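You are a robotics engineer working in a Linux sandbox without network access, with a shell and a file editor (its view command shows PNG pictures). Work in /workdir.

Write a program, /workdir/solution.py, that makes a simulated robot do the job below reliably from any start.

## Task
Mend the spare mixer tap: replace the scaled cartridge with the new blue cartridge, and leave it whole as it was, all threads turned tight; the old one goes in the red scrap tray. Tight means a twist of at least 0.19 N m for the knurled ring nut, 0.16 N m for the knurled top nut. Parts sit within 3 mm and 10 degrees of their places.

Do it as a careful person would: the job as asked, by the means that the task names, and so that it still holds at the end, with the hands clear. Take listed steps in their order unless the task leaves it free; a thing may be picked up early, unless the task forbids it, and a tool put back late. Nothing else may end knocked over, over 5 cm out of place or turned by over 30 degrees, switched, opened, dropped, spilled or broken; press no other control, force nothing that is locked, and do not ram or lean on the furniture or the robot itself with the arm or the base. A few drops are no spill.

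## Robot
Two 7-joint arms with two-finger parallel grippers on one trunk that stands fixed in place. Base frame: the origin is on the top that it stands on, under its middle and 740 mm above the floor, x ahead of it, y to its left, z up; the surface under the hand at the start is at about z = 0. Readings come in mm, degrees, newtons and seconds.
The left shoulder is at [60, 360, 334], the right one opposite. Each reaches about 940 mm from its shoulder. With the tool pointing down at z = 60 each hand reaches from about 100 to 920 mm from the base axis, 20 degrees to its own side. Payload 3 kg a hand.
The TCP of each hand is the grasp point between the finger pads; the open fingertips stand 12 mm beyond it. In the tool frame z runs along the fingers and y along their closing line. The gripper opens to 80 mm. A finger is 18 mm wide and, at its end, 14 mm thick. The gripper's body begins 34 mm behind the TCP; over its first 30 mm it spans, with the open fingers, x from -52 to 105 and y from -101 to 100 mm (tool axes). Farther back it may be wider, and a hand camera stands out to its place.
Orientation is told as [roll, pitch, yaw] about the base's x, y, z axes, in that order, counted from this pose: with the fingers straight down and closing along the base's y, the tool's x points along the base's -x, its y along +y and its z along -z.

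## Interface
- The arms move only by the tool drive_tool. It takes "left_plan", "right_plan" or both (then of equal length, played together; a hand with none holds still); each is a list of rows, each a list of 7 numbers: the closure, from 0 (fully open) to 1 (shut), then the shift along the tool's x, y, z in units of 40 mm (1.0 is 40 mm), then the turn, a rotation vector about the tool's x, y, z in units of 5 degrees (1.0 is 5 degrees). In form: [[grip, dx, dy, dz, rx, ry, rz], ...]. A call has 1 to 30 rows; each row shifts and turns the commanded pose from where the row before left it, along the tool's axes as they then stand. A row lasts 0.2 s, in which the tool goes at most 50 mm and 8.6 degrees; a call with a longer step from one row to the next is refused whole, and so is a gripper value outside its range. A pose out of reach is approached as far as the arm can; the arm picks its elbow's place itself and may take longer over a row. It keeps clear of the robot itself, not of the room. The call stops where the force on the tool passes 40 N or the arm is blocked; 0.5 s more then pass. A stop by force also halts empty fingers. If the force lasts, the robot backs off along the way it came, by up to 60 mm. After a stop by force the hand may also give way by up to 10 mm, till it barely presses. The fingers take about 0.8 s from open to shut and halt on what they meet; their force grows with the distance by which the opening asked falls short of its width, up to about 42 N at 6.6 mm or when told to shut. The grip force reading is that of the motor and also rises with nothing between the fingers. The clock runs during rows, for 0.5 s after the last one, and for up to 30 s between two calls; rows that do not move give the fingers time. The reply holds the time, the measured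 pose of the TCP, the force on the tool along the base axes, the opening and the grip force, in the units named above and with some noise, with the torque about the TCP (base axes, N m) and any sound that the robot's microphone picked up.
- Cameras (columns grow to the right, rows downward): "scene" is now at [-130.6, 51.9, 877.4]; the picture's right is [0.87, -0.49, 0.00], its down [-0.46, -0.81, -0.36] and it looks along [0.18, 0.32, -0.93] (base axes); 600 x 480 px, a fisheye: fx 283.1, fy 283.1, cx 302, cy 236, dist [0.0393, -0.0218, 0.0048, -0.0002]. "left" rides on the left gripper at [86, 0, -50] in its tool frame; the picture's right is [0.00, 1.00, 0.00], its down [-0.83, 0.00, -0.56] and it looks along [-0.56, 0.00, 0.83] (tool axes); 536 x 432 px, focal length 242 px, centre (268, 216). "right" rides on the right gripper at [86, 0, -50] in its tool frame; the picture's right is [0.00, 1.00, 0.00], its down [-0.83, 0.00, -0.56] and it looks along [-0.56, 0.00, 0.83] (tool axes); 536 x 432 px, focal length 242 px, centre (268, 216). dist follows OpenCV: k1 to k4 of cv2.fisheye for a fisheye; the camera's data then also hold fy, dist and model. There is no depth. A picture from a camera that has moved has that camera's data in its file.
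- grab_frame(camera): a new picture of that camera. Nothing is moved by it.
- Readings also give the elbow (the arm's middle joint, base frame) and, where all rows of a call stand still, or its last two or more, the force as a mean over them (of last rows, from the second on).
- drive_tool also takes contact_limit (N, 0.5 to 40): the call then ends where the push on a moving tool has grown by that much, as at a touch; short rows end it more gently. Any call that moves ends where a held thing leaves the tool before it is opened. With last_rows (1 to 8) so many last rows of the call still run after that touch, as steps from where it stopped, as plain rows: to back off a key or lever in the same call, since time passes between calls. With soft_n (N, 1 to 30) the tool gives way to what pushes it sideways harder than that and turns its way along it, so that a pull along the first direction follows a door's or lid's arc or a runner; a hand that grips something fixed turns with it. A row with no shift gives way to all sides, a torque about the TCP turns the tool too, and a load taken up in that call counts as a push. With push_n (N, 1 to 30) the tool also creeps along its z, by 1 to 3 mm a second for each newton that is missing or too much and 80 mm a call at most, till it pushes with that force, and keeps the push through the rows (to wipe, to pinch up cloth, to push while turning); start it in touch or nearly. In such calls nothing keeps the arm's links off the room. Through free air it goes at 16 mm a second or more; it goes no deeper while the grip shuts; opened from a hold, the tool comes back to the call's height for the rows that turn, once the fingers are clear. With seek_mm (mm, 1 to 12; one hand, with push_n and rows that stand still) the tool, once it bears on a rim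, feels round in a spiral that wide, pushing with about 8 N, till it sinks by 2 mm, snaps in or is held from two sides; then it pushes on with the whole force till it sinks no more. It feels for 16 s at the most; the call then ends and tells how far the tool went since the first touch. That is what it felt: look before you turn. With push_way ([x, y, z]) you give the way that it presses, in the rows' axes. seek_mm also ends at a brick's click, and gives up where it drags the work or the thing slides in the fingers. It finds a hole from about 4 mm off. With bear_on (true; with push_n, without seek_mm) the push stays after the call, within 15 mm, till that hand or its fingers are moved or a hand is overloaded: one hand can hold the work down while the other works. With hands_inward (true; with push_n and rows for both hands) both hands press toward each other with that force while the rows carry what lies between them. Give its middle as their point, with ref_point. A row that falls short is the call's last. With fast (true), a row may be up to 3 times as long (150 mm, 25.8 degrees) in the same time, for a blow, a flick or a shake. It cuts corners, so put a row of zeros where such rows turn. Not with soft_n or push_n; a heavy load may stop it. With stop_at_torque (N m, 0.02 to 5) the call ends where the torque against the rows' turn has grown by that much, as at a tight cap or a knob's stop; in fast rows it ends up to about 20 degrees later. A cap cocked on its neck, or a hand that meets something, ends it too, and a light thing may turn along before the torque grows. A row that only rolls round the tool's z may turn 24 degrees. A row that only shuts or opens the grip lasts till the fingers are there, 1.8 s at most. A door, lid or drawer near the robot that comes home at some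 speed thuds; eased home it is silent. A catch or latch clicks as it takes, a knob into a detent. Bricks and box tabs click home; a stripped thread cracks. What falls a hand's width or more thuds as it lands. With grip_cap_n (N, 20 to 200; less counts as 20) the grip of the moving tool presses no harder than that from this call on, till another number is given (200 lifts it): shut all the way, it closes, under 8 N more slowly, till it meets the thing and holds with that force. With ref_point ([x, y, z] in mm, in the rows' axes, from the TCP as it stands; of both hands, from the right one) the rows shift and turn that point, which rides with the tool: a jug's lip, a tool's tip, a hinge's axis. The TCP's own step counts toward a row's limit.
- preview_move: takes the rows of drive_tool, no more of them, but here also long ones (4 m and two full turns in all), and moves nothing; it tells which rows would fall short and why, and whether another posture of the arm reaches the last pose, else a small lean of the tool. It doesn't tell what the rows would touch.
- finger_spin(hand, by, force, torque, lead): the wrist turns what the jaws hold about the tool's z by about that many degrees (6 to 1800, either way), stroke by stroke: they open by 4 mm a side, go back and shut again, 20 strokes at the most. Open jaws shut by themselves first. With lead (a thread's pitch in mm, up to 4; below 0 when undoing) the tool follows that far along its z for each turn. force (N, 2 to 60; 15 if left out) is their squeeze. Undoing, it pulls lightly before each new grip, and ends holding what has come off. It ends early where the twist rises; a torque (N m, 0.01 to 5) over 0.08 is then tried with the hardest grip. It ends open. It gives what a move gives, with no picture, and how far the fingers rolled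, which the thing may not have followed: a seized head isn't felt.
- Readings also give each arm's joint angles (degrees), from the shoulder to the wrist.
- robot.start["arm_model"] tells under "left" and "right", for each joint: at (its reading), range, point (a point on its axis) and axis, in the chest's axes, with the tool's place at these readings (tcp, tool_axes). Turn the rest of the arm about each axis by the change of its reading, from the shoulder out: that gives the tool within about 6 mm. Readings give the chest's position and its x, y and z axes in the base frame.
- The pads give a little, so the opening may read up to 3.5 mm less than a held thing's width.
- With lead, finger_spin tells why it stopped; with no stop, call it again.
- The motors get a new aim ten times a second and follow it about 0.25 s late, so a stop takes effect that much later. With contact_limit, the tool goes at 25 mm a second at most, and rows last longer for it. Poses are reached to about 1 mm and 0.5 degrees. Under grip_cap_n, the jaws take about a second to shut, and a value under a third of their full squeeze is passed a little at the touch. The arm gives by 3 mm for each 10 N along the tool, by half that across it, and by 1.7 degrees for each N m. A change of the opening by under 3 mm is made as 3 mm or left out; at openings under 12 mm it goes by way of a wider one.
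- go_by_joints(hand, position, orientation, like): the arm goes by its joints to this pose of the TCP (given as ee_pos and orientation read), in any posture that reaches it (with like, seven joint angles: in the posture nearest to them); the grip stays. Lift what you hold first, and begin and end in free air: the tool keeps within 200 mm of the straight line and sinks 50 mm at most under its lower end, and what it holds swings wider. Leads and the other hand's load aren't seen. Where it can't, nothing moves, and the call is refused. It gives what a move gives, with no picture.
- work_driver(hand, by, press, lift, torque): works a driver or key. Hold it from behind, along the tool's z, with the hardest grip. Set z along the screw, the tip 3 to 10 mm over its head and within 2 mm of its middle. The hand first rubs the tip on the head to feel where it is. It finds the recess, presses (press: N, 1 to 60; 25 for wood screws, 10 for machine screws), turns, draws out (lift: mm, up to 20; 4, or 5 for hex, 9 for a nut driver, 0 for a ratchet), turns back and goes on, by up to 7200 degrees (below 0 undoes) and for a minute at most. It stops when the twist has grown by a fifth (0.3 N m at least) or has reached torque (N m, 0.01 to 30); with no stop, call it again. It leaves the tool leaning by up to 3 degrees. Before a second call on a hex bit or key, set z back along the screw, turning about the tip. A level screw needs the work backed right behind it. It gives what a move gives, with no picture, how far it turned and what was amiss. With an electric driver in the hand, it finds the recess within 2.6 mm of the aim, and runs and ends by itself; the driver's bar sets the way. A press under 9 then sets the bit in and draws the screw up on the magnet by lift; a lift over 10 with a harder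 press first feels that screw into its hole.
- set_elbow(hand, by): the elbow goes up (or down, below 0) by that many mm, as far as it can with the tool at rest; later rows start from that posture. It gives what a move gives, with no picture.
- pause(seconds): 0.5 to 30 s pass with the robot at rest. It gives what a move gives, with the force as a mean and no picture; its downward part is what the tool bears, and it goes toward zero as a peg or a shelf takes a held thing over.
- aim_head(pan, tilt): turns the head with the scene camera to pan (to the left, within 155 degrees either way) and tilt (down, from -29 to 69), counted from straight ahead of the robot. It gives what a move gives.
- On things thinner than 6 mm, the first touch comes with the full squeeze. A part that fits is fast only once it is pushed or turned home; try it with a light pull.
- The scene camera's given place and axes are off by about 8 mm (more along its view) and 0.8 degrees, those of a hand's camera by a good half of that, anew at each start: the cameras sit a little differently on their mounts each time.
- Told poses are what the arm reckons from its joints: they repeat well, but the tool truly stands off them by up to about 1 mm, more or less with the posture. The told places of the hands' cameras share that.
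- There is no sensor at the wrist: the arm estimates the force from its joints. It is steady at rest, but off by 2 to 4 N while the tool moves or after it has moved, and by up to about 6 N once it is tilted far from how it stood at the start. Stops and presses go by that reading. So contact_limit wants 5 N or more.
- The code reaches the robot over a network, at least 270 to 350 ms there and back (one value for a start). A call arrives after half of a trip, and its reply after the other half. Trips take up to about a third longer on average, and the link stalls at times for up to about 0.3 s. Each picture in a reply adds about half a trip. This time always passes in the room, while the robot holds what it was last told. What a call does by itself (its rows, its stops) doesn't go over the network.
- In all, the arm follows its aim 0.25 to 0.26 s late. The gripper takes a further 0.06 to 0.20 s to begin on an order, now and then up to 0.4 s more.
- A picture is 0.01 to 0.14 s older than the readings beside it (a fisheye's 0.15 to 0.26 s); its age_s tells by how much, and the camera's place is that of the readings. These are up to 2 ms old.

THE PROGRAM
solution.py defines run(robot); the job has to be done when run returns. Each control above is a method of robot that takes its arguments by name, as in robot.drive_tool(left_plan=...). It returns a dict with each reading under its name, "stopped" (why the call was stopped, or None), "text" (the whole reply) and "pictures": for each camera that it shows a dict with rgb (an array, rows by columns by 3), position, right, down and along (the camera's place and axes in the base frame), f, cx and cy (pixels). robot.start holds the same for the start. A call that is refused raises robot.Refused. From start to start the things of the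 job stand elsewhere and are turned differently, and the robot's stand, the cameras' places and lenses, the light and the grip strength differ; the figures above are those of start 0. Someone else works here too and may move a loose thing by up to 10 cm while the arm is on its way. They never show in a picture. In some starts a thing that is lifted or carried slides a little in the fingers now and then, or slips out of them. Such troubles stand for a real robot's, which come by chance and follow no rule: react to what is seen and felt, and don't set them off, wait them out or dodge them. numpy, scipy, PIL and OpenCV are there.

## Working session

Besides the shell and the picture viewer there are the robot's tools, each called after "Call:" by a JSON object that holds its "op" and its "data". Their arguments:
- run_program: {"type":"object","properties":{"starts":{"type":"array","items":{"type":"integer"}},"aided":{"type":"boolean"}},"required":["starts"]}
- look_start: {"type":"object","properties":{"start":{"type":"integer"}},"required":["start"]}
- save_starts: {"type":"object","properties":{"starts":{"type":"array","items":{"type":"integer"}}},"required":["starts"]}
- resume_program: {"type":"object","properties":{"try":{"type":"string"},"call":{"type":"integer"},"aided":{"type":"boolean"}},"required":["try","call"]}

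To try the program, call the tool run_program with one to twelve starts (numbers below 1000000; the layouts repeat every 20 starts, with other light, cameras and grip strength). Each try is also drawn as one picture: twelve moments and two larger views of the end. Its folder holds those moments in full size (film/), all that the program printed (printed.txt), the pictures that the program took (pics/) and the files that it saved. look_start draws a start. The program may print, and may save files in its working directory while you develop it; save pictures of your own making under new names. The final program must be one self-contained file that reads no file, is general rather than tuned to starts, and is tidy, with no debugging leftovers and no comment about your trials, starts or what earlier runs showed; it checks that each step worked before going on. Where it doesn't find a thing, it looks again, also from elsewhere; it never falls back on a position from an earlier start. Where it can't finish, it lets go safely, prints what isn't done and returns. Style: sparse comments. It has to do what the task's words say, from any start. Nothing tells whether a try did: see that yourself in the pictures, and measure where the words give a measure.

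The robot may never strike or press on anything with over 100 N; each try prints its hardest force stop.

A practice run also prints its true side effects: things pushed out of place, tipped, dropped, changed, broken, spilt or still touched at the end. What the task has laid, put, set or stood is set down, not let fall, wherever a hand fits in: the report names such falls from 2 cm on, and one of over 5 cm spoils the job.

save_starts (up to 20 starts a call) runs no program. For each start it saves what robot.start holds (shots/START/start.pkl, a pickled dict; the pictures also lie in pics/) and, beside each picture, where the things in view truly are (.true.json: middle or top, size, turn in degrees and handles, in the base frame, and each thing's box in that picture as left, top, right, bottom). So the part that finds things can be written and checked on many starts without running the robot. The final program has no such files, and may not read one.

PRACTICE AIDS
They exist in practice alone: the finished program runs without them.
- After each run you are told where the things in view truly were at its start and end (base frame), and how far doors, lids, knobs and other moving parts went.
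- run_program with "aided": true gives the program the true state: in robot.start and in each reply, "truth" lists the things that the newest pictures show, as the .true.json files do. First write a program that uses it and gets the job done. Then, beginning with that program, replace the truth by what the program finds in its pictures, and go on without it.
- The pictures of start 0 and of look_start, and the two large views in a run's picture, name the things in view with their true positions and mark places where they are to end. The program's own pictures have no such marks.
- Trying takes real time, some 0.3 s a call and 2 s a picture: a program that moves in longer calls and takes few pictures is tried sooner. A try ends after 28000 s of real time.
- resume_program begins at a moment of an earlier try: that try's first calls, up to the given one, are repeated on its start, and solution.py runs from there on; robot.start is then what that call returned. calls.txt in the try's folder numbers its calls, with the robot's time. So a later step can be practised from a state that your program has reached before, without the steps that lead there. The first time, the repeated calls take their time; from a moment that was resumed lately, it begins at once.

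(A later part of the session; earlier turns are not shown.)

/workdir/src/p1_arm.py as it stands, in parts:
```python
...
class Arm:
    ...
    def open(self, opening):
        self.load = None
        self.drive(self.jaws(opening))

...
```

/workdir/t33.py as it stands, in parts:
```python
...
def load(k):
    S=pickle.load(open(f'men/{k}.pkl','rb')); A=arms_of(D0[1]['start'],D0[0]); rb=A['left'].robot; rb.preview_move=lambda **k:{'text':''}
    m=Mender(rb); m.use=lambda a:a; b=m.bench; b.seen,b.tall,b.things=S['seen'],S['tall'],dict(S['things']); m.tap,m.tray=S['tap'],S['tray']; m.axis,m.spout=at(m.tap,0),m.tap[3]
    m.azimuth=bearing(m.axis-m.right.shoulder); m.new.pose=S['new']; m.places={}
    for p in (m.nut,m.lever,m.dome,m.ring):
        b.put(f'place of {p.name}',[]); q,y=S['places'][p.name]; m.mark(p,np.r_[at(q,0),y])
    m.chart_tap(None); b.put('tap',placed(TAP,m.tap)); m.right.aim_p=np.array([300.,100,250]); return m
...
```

```bash
cd /workdir; cat t29.py; echo -----; cat t33.py; echo ----; cat sim.py; echo; cat ed.py; cat mk.sh; cat src/dev1.py
```

```text
from sim import *
from multiprocessing import Pool
D0=lg.load('039_start109'); 
def load(k):
    S=pickle.load(open(f'men/{k}.pkl','rb')); A=arms_of(D0[1]['start'],D0[0]); rb=A['left'].robot; rb.preview_move=lambda **k:{'text':''}
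    m=Mender(rb); m.use=lambda a:a; b=m.bench; b.seen,b.tall,b.things=S['seen'],S['tall'],dict(S['things']); m.tap,m.tray=S['tap'],S['tray']; m.axis,m.spout=at(m.tap,0),m.tap[3]
    m.azimuth=bearing(m.axis-m.right.shoulder); m.new.pose=S['new']; m.places={}
    for p in (m.nut,m.lever,m.dome,m.ring):
        b.put(f'place of {p.name}',[]); q,y=S['places'][p.name]; m.mark(p,np.r_[at(q,0),y])
    m.chart_tap(None); m.right.aim_p=np.array([300.,100,250]); return m
def landing(m,part,rng,goal,pieces):
    while True:
        c=m.axis+(at(goal,0)-m.axis)*rng.uniform(0,1)+at(rng.normal(0,45,2),0); yaw=rng.uniform(0,360)
        pts=np.concatenate([np.linspace(q.mean(0),q,5).reshape(-1,3) for q in placed(pieces,np.r_[c,yaw])])
        fl=m.floor(c); u=m.bench.under(pts,0,part.name)
        loc=(pts-m.axis)@rot(Z*m.spout); u=np.where((u==82)&(loc[:,0]>35),m.floor(pts),u)
        if u.max()<=fl+0.5 and (fl<17 or m.floor(pts).mean()>12): return np.r_[at(c,fl),yaw]
def ok(m,part,pose,holds,margin,turns,names=()):
    keep={n:m.bench.things[n] for n in names}
    for n in names: m.bench.put(n,[])
    try:
      for spot,w,off in holds:
        pts=hand_points(w+16); p0=placed([np.array([spot],float)],pose)[0][0]
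        for lean in (0,15,-15,30,-30,42):
            for t in turns:
                yaw=pose[3]+t; R=tool(yaw,lean); p=p0+tool(yaw)@off
                p[2]=max(p[2],pose[2]+2+12*np.cos(np.radians(lean))+9*np.sin(np.radians(abs(lean))))
                if m.bench.room(pts@R.T+p,margin,part.name)>(5 if margin>0 else 1):
                    for arm in m.arms:
                        if m.bench.headroom(arm.forearm(p,R))>5 and gap(p,m.left.shoulder)>175 and arm.posture(p,yaw,lean) is not None: return True
      return False
    finally:
        for n in names: m.bench.put(n,keep[n])
ALL=np.arange(0,360,10); O=np.zeros(3)
def f(k):
    m=load(k); rng=np.random.default_rng(k); out={}
    for key,part,pitch in (('nut',m.nut,180),('dome',m.dome,180),('ring',m.ring,0),('lever',m.lever,0),('old90',m.old,90),('old0',m.old,0)):
        home=part.pose; part.lie(pitch); res=[]
        for _ in range(8):
            pose=landing(m,part,rng,m.tray if home is None else home,part.pieces); g,w=part.grip,part.width
            nom=[([0,0,g],w,O)]; turns=ALL if key not in('lever','old90') else [0,180] if key=='old90' else [t+d for t in(0,180) for d in range(-40,41,10)]
            if key=='lever': extra=[([x,0,14],21,O) for x in (35,50,70)]; et=[0,180]
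            elif key=='old90': extra=[([x,0,17.3],34.6,O) for x in (-24,-32,-42)]+[([15,0,17.3],9.5,O)]; et=[0,180]
            elif key=='old0': extra=[([0,0,62],9.5,O),([0,0,73],6,O)]; et=ALL
            else: extra=[([0,0,g],w,X*s) for s in (-7,7)]+[([0,0,part.height+6],w,O)]; et=ALL
            mis=[t+d for t in(0,180) for d in (-24,-12,0,12,24)] if len(et)==2 else ALL
            wall=[([0,0,part.height+4],6,Y*s*(w/2-3)) for s in(-1,1)] if key in('dome','ring') else []
            own=[p.name for p in (m.nut,m.lever,m.dome,m.ring,m.new) if p is not part]
            tests=[lambda:ok(m,part,pose,nom,5,turns),lambda:ok(m,part,pose,extra,5,et),lambda:ok(m,part,pose,extra+wall,5,mis),lambda:ok(m,part,pose,nom,0,turns) or ok(m,part,pose,extra+wall,0,mis),
                   lambda:ok(m,part,pose,nom,0,turns,own) or ok(m,part,pose,extra+wall,0,mis,own)]
            lv=next((i for i,t in enumerate(tests) if t()),5); res.append((lv,k,pose.round(),((pose[:3]-m.axis)@rot(Z*m.spout)).round()))
        out[key]=res; part.lie(0)
    return out
if __name__=='__main__':
    with Pool(2) as p: R=p.map(f,[0,1,2,3,4,5,6,7,8,9,10,11,13,14,15,16,17,18,19])
    pickle.dump(R,open('cov.pkl','wb'))
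    for key in R[0]:
        lv=np.array([x[0] for r in R for x in r[key]]); print(key,np.round(np.cumsum(np.bincount(lv,minlength=6))/len(lv),2))
-----
from sim import *
from multiprocessing import Pool
D0=lg.load('039_start109'); 
def load(k):
    S=pickle.load(open(f'men/{k}.pkl','rb')); A=arms_of(D0[1]['start'],D0[0]); rb=A['left'].robot; rb.preview_move=lambda **k:{'text':''}
    m=Mender(rb); m.use=lambda a:a; b=m.bench; b.seen,b.tall,b.things=S['seen'],S['tall'],dict(S['things']); m.tap,m.tray=S['tap'],S['tray']; m.axis,m.spout=at(m.tap,0),m.tap[3]
    m.azimuth=bearing(m.axis-m.right.shoulder); m.new.pose=S['new']; m.places={}
    for p in (m.nut,m.lever,m.dome,m.ring):
        b.put(f'place of {p.name}',[]); q,y=S['places'][p.name]; m.mark(p,np.r_[at(q,0),y])
    m.chart_tap(None); b.put('tap',placed(TAP,m.tap)); m.right.aim_p=np.array([300.,100,250]); return m
def landing(m,part,rng,goal,pieces):
    while True:
        c=m.axis+(at(goal,0)-m.axis)*rng.uniform(0,1)+at(rng.normal(0,45,2),0); yaw=rng.uniform(0,360)
        pts=np.concatenate([np.linspace(q.mean(0),q,5).reshape(-1,3) for q in placed(pieces,np.r_[c,yaw])])
        fl=m.floor(c); u=m.bench.under(pts,0,part.name)
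        loc=(pts-m.axis)@rot(Z*m.spout); u=np.where((u==82)&(loc[:,0]>35),m.floor(pts),u)
        if u.max()<=fl+0.5 and (fl<17 or m.floor(pts).mean()>12): return np.r_[at(c,fl),yaw]
def ok(m,part,pose,holds,margin,turns,names=()):
    keep={n:m.bench.things[n] for n in names}
    for n in names: m.bench.put(n,[])
    try:
      for spot,w,off in holds:
        pts=hand_points(w+16); p0=placed([np.array([spot],float)],pose)[0][0]
        for lean in (0,15,-15,30,-30,42):
            for t in turns:
                yaw=pose[3]+t; R=tool(yaw,lean); p=p0+tool(yaw)@off
                p[2]=max(p[2],pose[2]+2+12*np.cos(np.radians(lean))+9*np.sin(np.radians(abs(lean))))
                if m.bench.room(pts@R.T+p,margin,part.name)>(5 if margin>0 else 1):
                    for arm in m.arms:
                        if m.bench.headroom(arm.forearm(p,R))>5 and gap(p,m.left.shoulder)>175 and arm.posture(p,yaw,lean) is not None: return True
      return False
    finally:
        for n in names: m.bench.put(n,keep[n])
ALL=np.arange(0,360,10); O=np.zeros(3)
def f(k):
    m=load(k); rng=np.random.default_rng(k); out={}
    for key,part,pitch in (('nut',m.nut,180),('dome',m.dome,180),('ring',m.ring,0),('lever',m.lever,0),('old90',m.old,90),('old0',m.old,0)):
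        home=part.pose; part.lie(pitch); res=[]
        for _ in range(8):
            pose=landing(m,part,rng,m.tray if home is None else home,part.pieces); g,w=part.grip,part.width
            nom=[([0,0,g],w,O)]; turns=ALL if key not in('lever','old90') else [0,180] if key=='old90' else [t+d for t in(0,180) for d in range(-40,41,10)]
            if key=='lever': extra=[([x,0,14],21,O) for x in (35,50,70)]; et=[0,180]
            elif key=='old90': extra=[([x,0,17.3],34.6,O) for x in (-24,-32,-42)]+[([15,0,17.3],9.5,O)]; et=[0,180]
            elif key=='old0': extra=[([0,0,62],9.5,O),([0,0,73],6,O)]; et=ALL
            else: extra=[([0,0,g],w,X*s) for s in (-7,7)]+[([0,0,part.height+6],w,O)]; et=ALL
            mis=[t+d for t in(0,180) for d in (-24,-12,0,12,24)] if len(et)==2 else ALL
            wall=[([0,0,part.height+4],6,Y*s*(w/2-3)) for s in(-1,1)] if key in('dome','ring') else []
            own=[p.name for p in (m.nut,m.lever,m.dome,m.ring,m.new) if p is not part]
            mis45=[t+d for t in(0,180) for d in (-40,-30,30,40)] if len(et)==2 else []
            big=[(sp,w_+14,o) for sp,w_,o in extra[:3]]
            T=lambda h,t,*a:ok(m,part,pose,h,0,t,*a)
            r=[T(nom,turns),T(extra[:2],et),T(extra[2:],et),T(wall,ALL),T(extra,mis) if len(et)==2 else False,T(big,mis45),T(nom,turns,own),ok(m,part,pose,nom,-5,turns)]
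            res.append(r)
        out[key]=res; part.lie(0)
    return out
if __name__=='__main__':
    with Pool(2) as p: R=p.map(f,[0,1,2,3,4,5,6,7,8,9,10,11,13,14,15,16,17,18,19])
    pickle.dump(R,open('cov.pkl','wb'))
    print('nom, +extraA, +extraB, +wall, +mis24, +mis40, +own, +narrow | all')
    for key in R[0]:
        M=np.array([x for r in R for x in r[key]]); print(key,[int(100*(M[:,0]|M[:,i]).mean()) for i in range(8)],'cum',[int(100*M[:,:i+1].any(1).mean()) for i in range(8)])
----
"""offline Mender built from a survey log (previews always pass)"""
from off import *
import off
off.note=lambda *a:None
def mender(n):
    A,V,D=views_log(n); V=[v for v in V.values() if 'survey' in v.stack]
    rb=A['left'].robot; rb.preview_move=lambda **k:{'text':''}
    m=Mender(rb); m.left,m.right=m.arms=[A['left'],A['right']]; m.worker=m.right
    it=iter(V); m.station=lambda *a,**k:(next(it),next(it)); m.park_left=lambda:None
    m.right.swing=lambda *a:None; m.right.look=lambda:next(it)
    m.survey(); m.right.sync(); return m,V,D
def col(H):
    im=cv2.applyColorMap(np.clip(H*255/300,0,255).astype(np.uint8),cv2.COLORMAP_TURBO)[...,::-1].copy(); im[H==0]=255
    return im[::-1,::-1][:,20:-10]
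if __name__=='__main__':
    ims=[]
    for n in sys.argv[1:]:
        t=time.time(); m,V,D=mender(n); t1=time.time(); m.share_out(); print(n,round(t1-t,1),round(time.time()-t1,1),{p.name:(np.round(v[0][:2]),v[1]) for p,v in m.places.items()})
        try:
            m.ring.lie(180); print('  tumble',m.free_place(m.right,m.ring,[0,-33,11,48]))
        except Failed as e: print(e)
        ims.append(col(m.bench.heights(1)))
    mont(ims,3,1.9)

def sub(f,a,b):
    f='/workdir/src/'+f; s=open(f).read(); assert s.count(a)==1,(f,a,s.count(a)); open(f,'w').write(s.replace(a,b))
def cut(f,a,b,new):
    f='/workdir/src/'+f; s=open(f).read(); assert s.count(a)==1,(f,a,s.count(a)); i=s.index(a); j=s.index(b,i+1); open(f,'w').write(s[:i]+new+s[j:])
#!/bin/bash
cd /workdir/src; cat "$@" > ../solution.py; python3 -m py_compile ../solution.py && wc -l ../solution.py


import pickle, sys, traceback
np.set_printoptions(suppress=True, precision=2, linewidth=200)
NAMES = ('blue cartridge', 'lever', 'dome', 'top nut', 'ring nut', 'scaled', 'red scrap tray', 'old cartridge')
class Rec:
    def __init__(s, robot):
        s.r, s.start, s.Refused, s.log = robot, robot.start, robot.Refused, []
    def __getattr__(s, name):
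        fn = getattr(s.r, name)
        def call(**kw):
            f, st = sys._getframe(1), []
            while f and f.f_code.co_name != 'run':
                n = f.f_code.co_name
                if 'part' in f.f_locals and hasattr(f.f_locals['part'], 'name'): n += ':' + f.f_locals['part'].name
                st.append(n); f = f.f_back
            e = dict(call=name, kw=kw, stack=st[::-1]); s.log.append(e)
            r = fn(**kw)
            e['reply'] = {k: v for k, v in r.items() if k != 'pictures'}
            if name == 'grab_frame':
                p = dict(r['pictures'][kw['camera']]); p['rgb'] = cv2.imencode('.png', np.asarray(p['rgb']))[1]; e['pic'] = p
                e['mount'] = JOB[0].arms[kw['camera'] == 'right'].mount.copy()
            return r
        return call
JOB = []
_init, _run = Mender.__init__, run
def _new(self, robot):
    JOB.append(self); _init(self, robot)
Mender.__init__ = _new
def run(robot):
    rec = Rec(robot)
    try:
        _run(rec)
    except Exception:
        print(traceback.format_exc()[-900:])
    j = JOB[0]
    pickle.dump(dict(log=rec.log, start={k: v for k, v in robot.start.items() if k != 'pictures'},
                     state={k: getattr(j, k, None) for k in ('tap', 'axis', 'tray')}, heights=j.bench.heights(1), seen=j.bench.seen, tall=j.bench.tall, things=j.bench.things), open('log.pkl', 'wb'))
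```

```bash
cd /workdir; python3 -c "
import pickle,numpy as np
R=pickle.load(open('cov.pkl','rb'))
print('nom, +extraA, +extraB, +wall, +mis24, +mis40, +own, +narrow | all')
for key in R[0]:
    M=np.array([x for r in R for x in r[key]]); print(key,[int(100*(M[:,0]|M[:,i]).mean()) for i in range(8)],'cum',[int(100*M[:,:i+1].any(1).mean()) for i in range(8)])
"; cat off.py | head -60; mkdir -p old/src_c8b; cp src/*.py old/src_c8b/
```

```text
nom, +extraA, +extraB, +wall, +mis24, +mis40, +own, +narrow | all
nut [71, 85, 75, 71, 71, 71, 77, 76] cum [71, 85, 85, 85, 85, 85, 88, 88]
dome [94, 96, 96, 97, 94, 94, 94, 96] cum [94, 96, 96, 97, 97, 97, 97, 97]
ring [75, 81, 76, 87, 75, 75, 78, 75] cum [75, 81, 82, 88, 88, 88, 90, 90]
lever [69, 79, 79, 69, 90, 88, 72, 71] cum [69, 79, 83, 83, 90, 90, 91, 91]
old90 [14, 28, 30, 14, 53, 42, 17, 14] cum [14, 28, 36, 36, 53, 60, 61, 61]
old0 [88, 91, 88, 88, 88, 88, 88, 88] cum [88, 91, 91, 91, 91, 91, 91, 91]
"""offline helpers"""
import pickle,glob,json,sys,time,os
import numpy as np,cv2
exec(''.join(open(f).read() for f in sorted(glob.glob('/workdir/src/p[0-9]*.py'))))
def loadpic(f):
    j=json.load(open(f[:-4]+'.json')); j['rgb']=cv2.imread(f)[...,::-1].copy(); return j
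class Rb: pass
def arms_of(start,d):
    r=Rb(); r.start=dict(start); r.start['pictures']={s:loadpic(f'{d}/pics/000_{s}.png') for s in ('left','right')}
    A={s:Arm(r,s) for s in ('left','right')}
    for a in A.values(): a.pair=list(A.values())
    return A
def survey(d):
    D=pickle.load(open(d+'/data.pkl','rb')); A=arms_of(D['start'],d); V=[]
    for s in D['shots']:
        [a.read(s['reply']) for a in A.values()]; v=View(s['pic'],A[s['side']]); v.tag=s['tag']; v.reply=s['reply']; V.append(v)
    return A,V,D['truth']
SURV=sorted(glob.glob('/workdir/runs/019_*')+glob.glob('/workdir/runs/020_*'))
def mont(ims,cols,sc=1,out='/workdir/v/a.png'):
    ims=[cv2.resize(np.ascontiguousarray(i),None,fx=sc,fy=sc,interpolation=cv2.INTER_AREA if sc<1 else cv2.INTER_CUBIC) for i in ims]
    h=max(i.shape[0] for i in ims);w=max(i.shape[1] for i in ims)
    M=np.zeros((-(-len(ims)//cols)*h,cols*w,3),np.uint8)
    for k,i in enumerate(ims): M[k//cols*h:k//cols*h+i.shape[0],k%cols*w:k%cols*w+i.shape[1]]=i
    cv2.imwrite(out,M[...,::-1])
def draw(v,pieces,sc=3,box_=None,col=(0,255,0),im=None,pad=25):
    e,s,w,n=trace(v,pieces,2)
    if im is None: im=cv2.resize(v.rgb,None,fx=sc,fy=sc,interpolation=cv2.INTER_CUBIC)
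    for p in w: cv2.circle(im,tuple(np.round((p+0.5)*sc-0.5).astype(int)),1 if sc>3 else 0,col,-1)
    if box_ is None: return im
    c=(w.min(0)+w.max(0))/2 if len(w) else v.size/2
    return cv2.getRectSubPix(im,(box_[0]*sc,box_[1]*sc),tuple(map(float,c*sc)))
import lg
def views_log(n):
    """-> arms, dict(index->View), D ; views carry .stack, .truth, .mount"""
    d,D=lg.load(n); A=arms_of(D['start'],d); V={}
    for i,e in enumerate(D['log']):
        r=e.get('reply')
        if not r: continue
        if 'left_ee_pos' in r:
            for a in A.values(): a.read(r)
        if 'pic' in e:
            p=dict(e['pic']); p['rgb']=cv2.imdecode(p['rgb'],1)
            v=View(p,A[e['kw']['camera']]); v.stack='/'.join(e['stack']); v.truth={t['name']:t for t in r.get('truth',[])}; v.mount=e['mount']; v.i=i
            V[i]=v; v.arm.mount=e['mount']
    return A,V,D
```

```bash
cd /workdir; cat t34.py; echo ------; cat t32.py; echo -----; cat t31.py | head -30; python3 --version; ls runs | tail -30
```

```text
from off import *
np.set_printoptions(precision=2)
G=np.moveaxis(np.mgrid[20:42.1:1,-9:9.1:1],0,-1)
for n in ('039_start109','039_start96','038_start128','038_start113','038_start117'):
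    A,V,D=views_log(n); out=[]; br=[]
    for i,v in V.items():
        t=v.truth.get('loose chrome lever')
        if t and t['centre'][2]<12 and 'lever' in v.stack:
            yaw=t['yaw']+180; c=at(t['centre'],0)-heading(yaw)*40
            P=placed([np.dstack([G,np.full(G.shape[:2],10.)]).reshape(-1,3)],np.r_[c,yaw])[0]
            T=v.sample(v.tint,v.project(P)); d=T[:,0]-T[:,2]; g=G.reshape(-1,2)
            out.append(f"{g[d.argmax()].astype(int)}{d.max():.2f}/{g[d.argmin()].astype(int)}{d.min():.2f}")
        t=v.truth.get('scaled cartridge')
        if t and t['tilt']==0 and t['centre'][2]<60 and 'old' in v.stack:
            c=at(t['centre'],t['centre'][2]-36)-heading(t['yaw']-90)*1.5
            T=v.sample(v.tint,v.project(c+Z*np.linspace(50,70,6)[:,None])).mean(0); B=v.sample(v.tint,v.project(c+drum(14,33,33))).mean(0)
            br.append(f"sp{T[0]-T[2]:.2f},{T[0]-T[1]:.2f} body{B[0]-B[2]:.2f}")
    print(n,' '.join(out[:7])); print('   ',' '.join(br[:6]))
------
from off import *
A,V,D=views_log('038_start96'); tap=D['state']['tap']; ims=[]
vs=[V[i] for i in (330,348,354,359)]+[v for v in V.values() if 'survey' in v.stack][-4:]
S=unit(np.random.default_rng(0).normal(size=(600,3)))
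def shape(x,v): return placed([np.r_[S*x[4]+[35,0,x[0]],S*x[3]+[x[2],0,x[1]]]],tap)
x,sh=fit([(v,shape,None) for v in vs],[60,70,130,11,11],[8,8,8,2,2],(10,8,5,3,2)); print(x.tolist(),sh)
def body(x,v): return placed([drum(x[0],25,88)],tap)
b,sh=fit([(v,body,None) for v in vs],[25],[2],(6,4,2)); print(b.tolist(),sh)
for v in vs[:6]:
    im=cv2.resize(v.rgb,None,fx=2,fy=2)
    for pieces in (shape(x,v),body(b,v),placed([box(-2,22,50,70,0,8)],tap),placed([box(-2,22,-70,-50,0,8)],tap)):
        for p in trace(v,pieces,3)[2]: cv2.circle(im,tuple(np.round(p*2+.5).astype(int)),2,(0,255,0),-1)
    ims.append(im)
mont(ims,3,0.55)
-----
from off import *
A,V,D=views_log('038_start96'); tap=D['state']['tap']; ims=[]
for i in (330,348,354,359):
    v=V[i]; ims.append(draw(v,placed(TAP,tap),2))
vs=[v for v in V.values() if 'survey' in v.stack][-4:]
ims+= [draw(v,placed(TAP,tap),2) for v in vs[:2]]
mont(ims,3,0.62)
Python 3.13.15
035_start96
036_start100
036_start102
036_start104
036_start105
036_start106
036_start109
037_start100
037_start102
037_start104
037_start105
037_start106
037_start109
038_start108
038_start110
038_start113
038_start116
038_start117
038_start118
038_start120
038_start122
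038_start123
038_start127
038_start128
038_start96
039_start100
039_start105
039_start109
039_start96
040_start1
```

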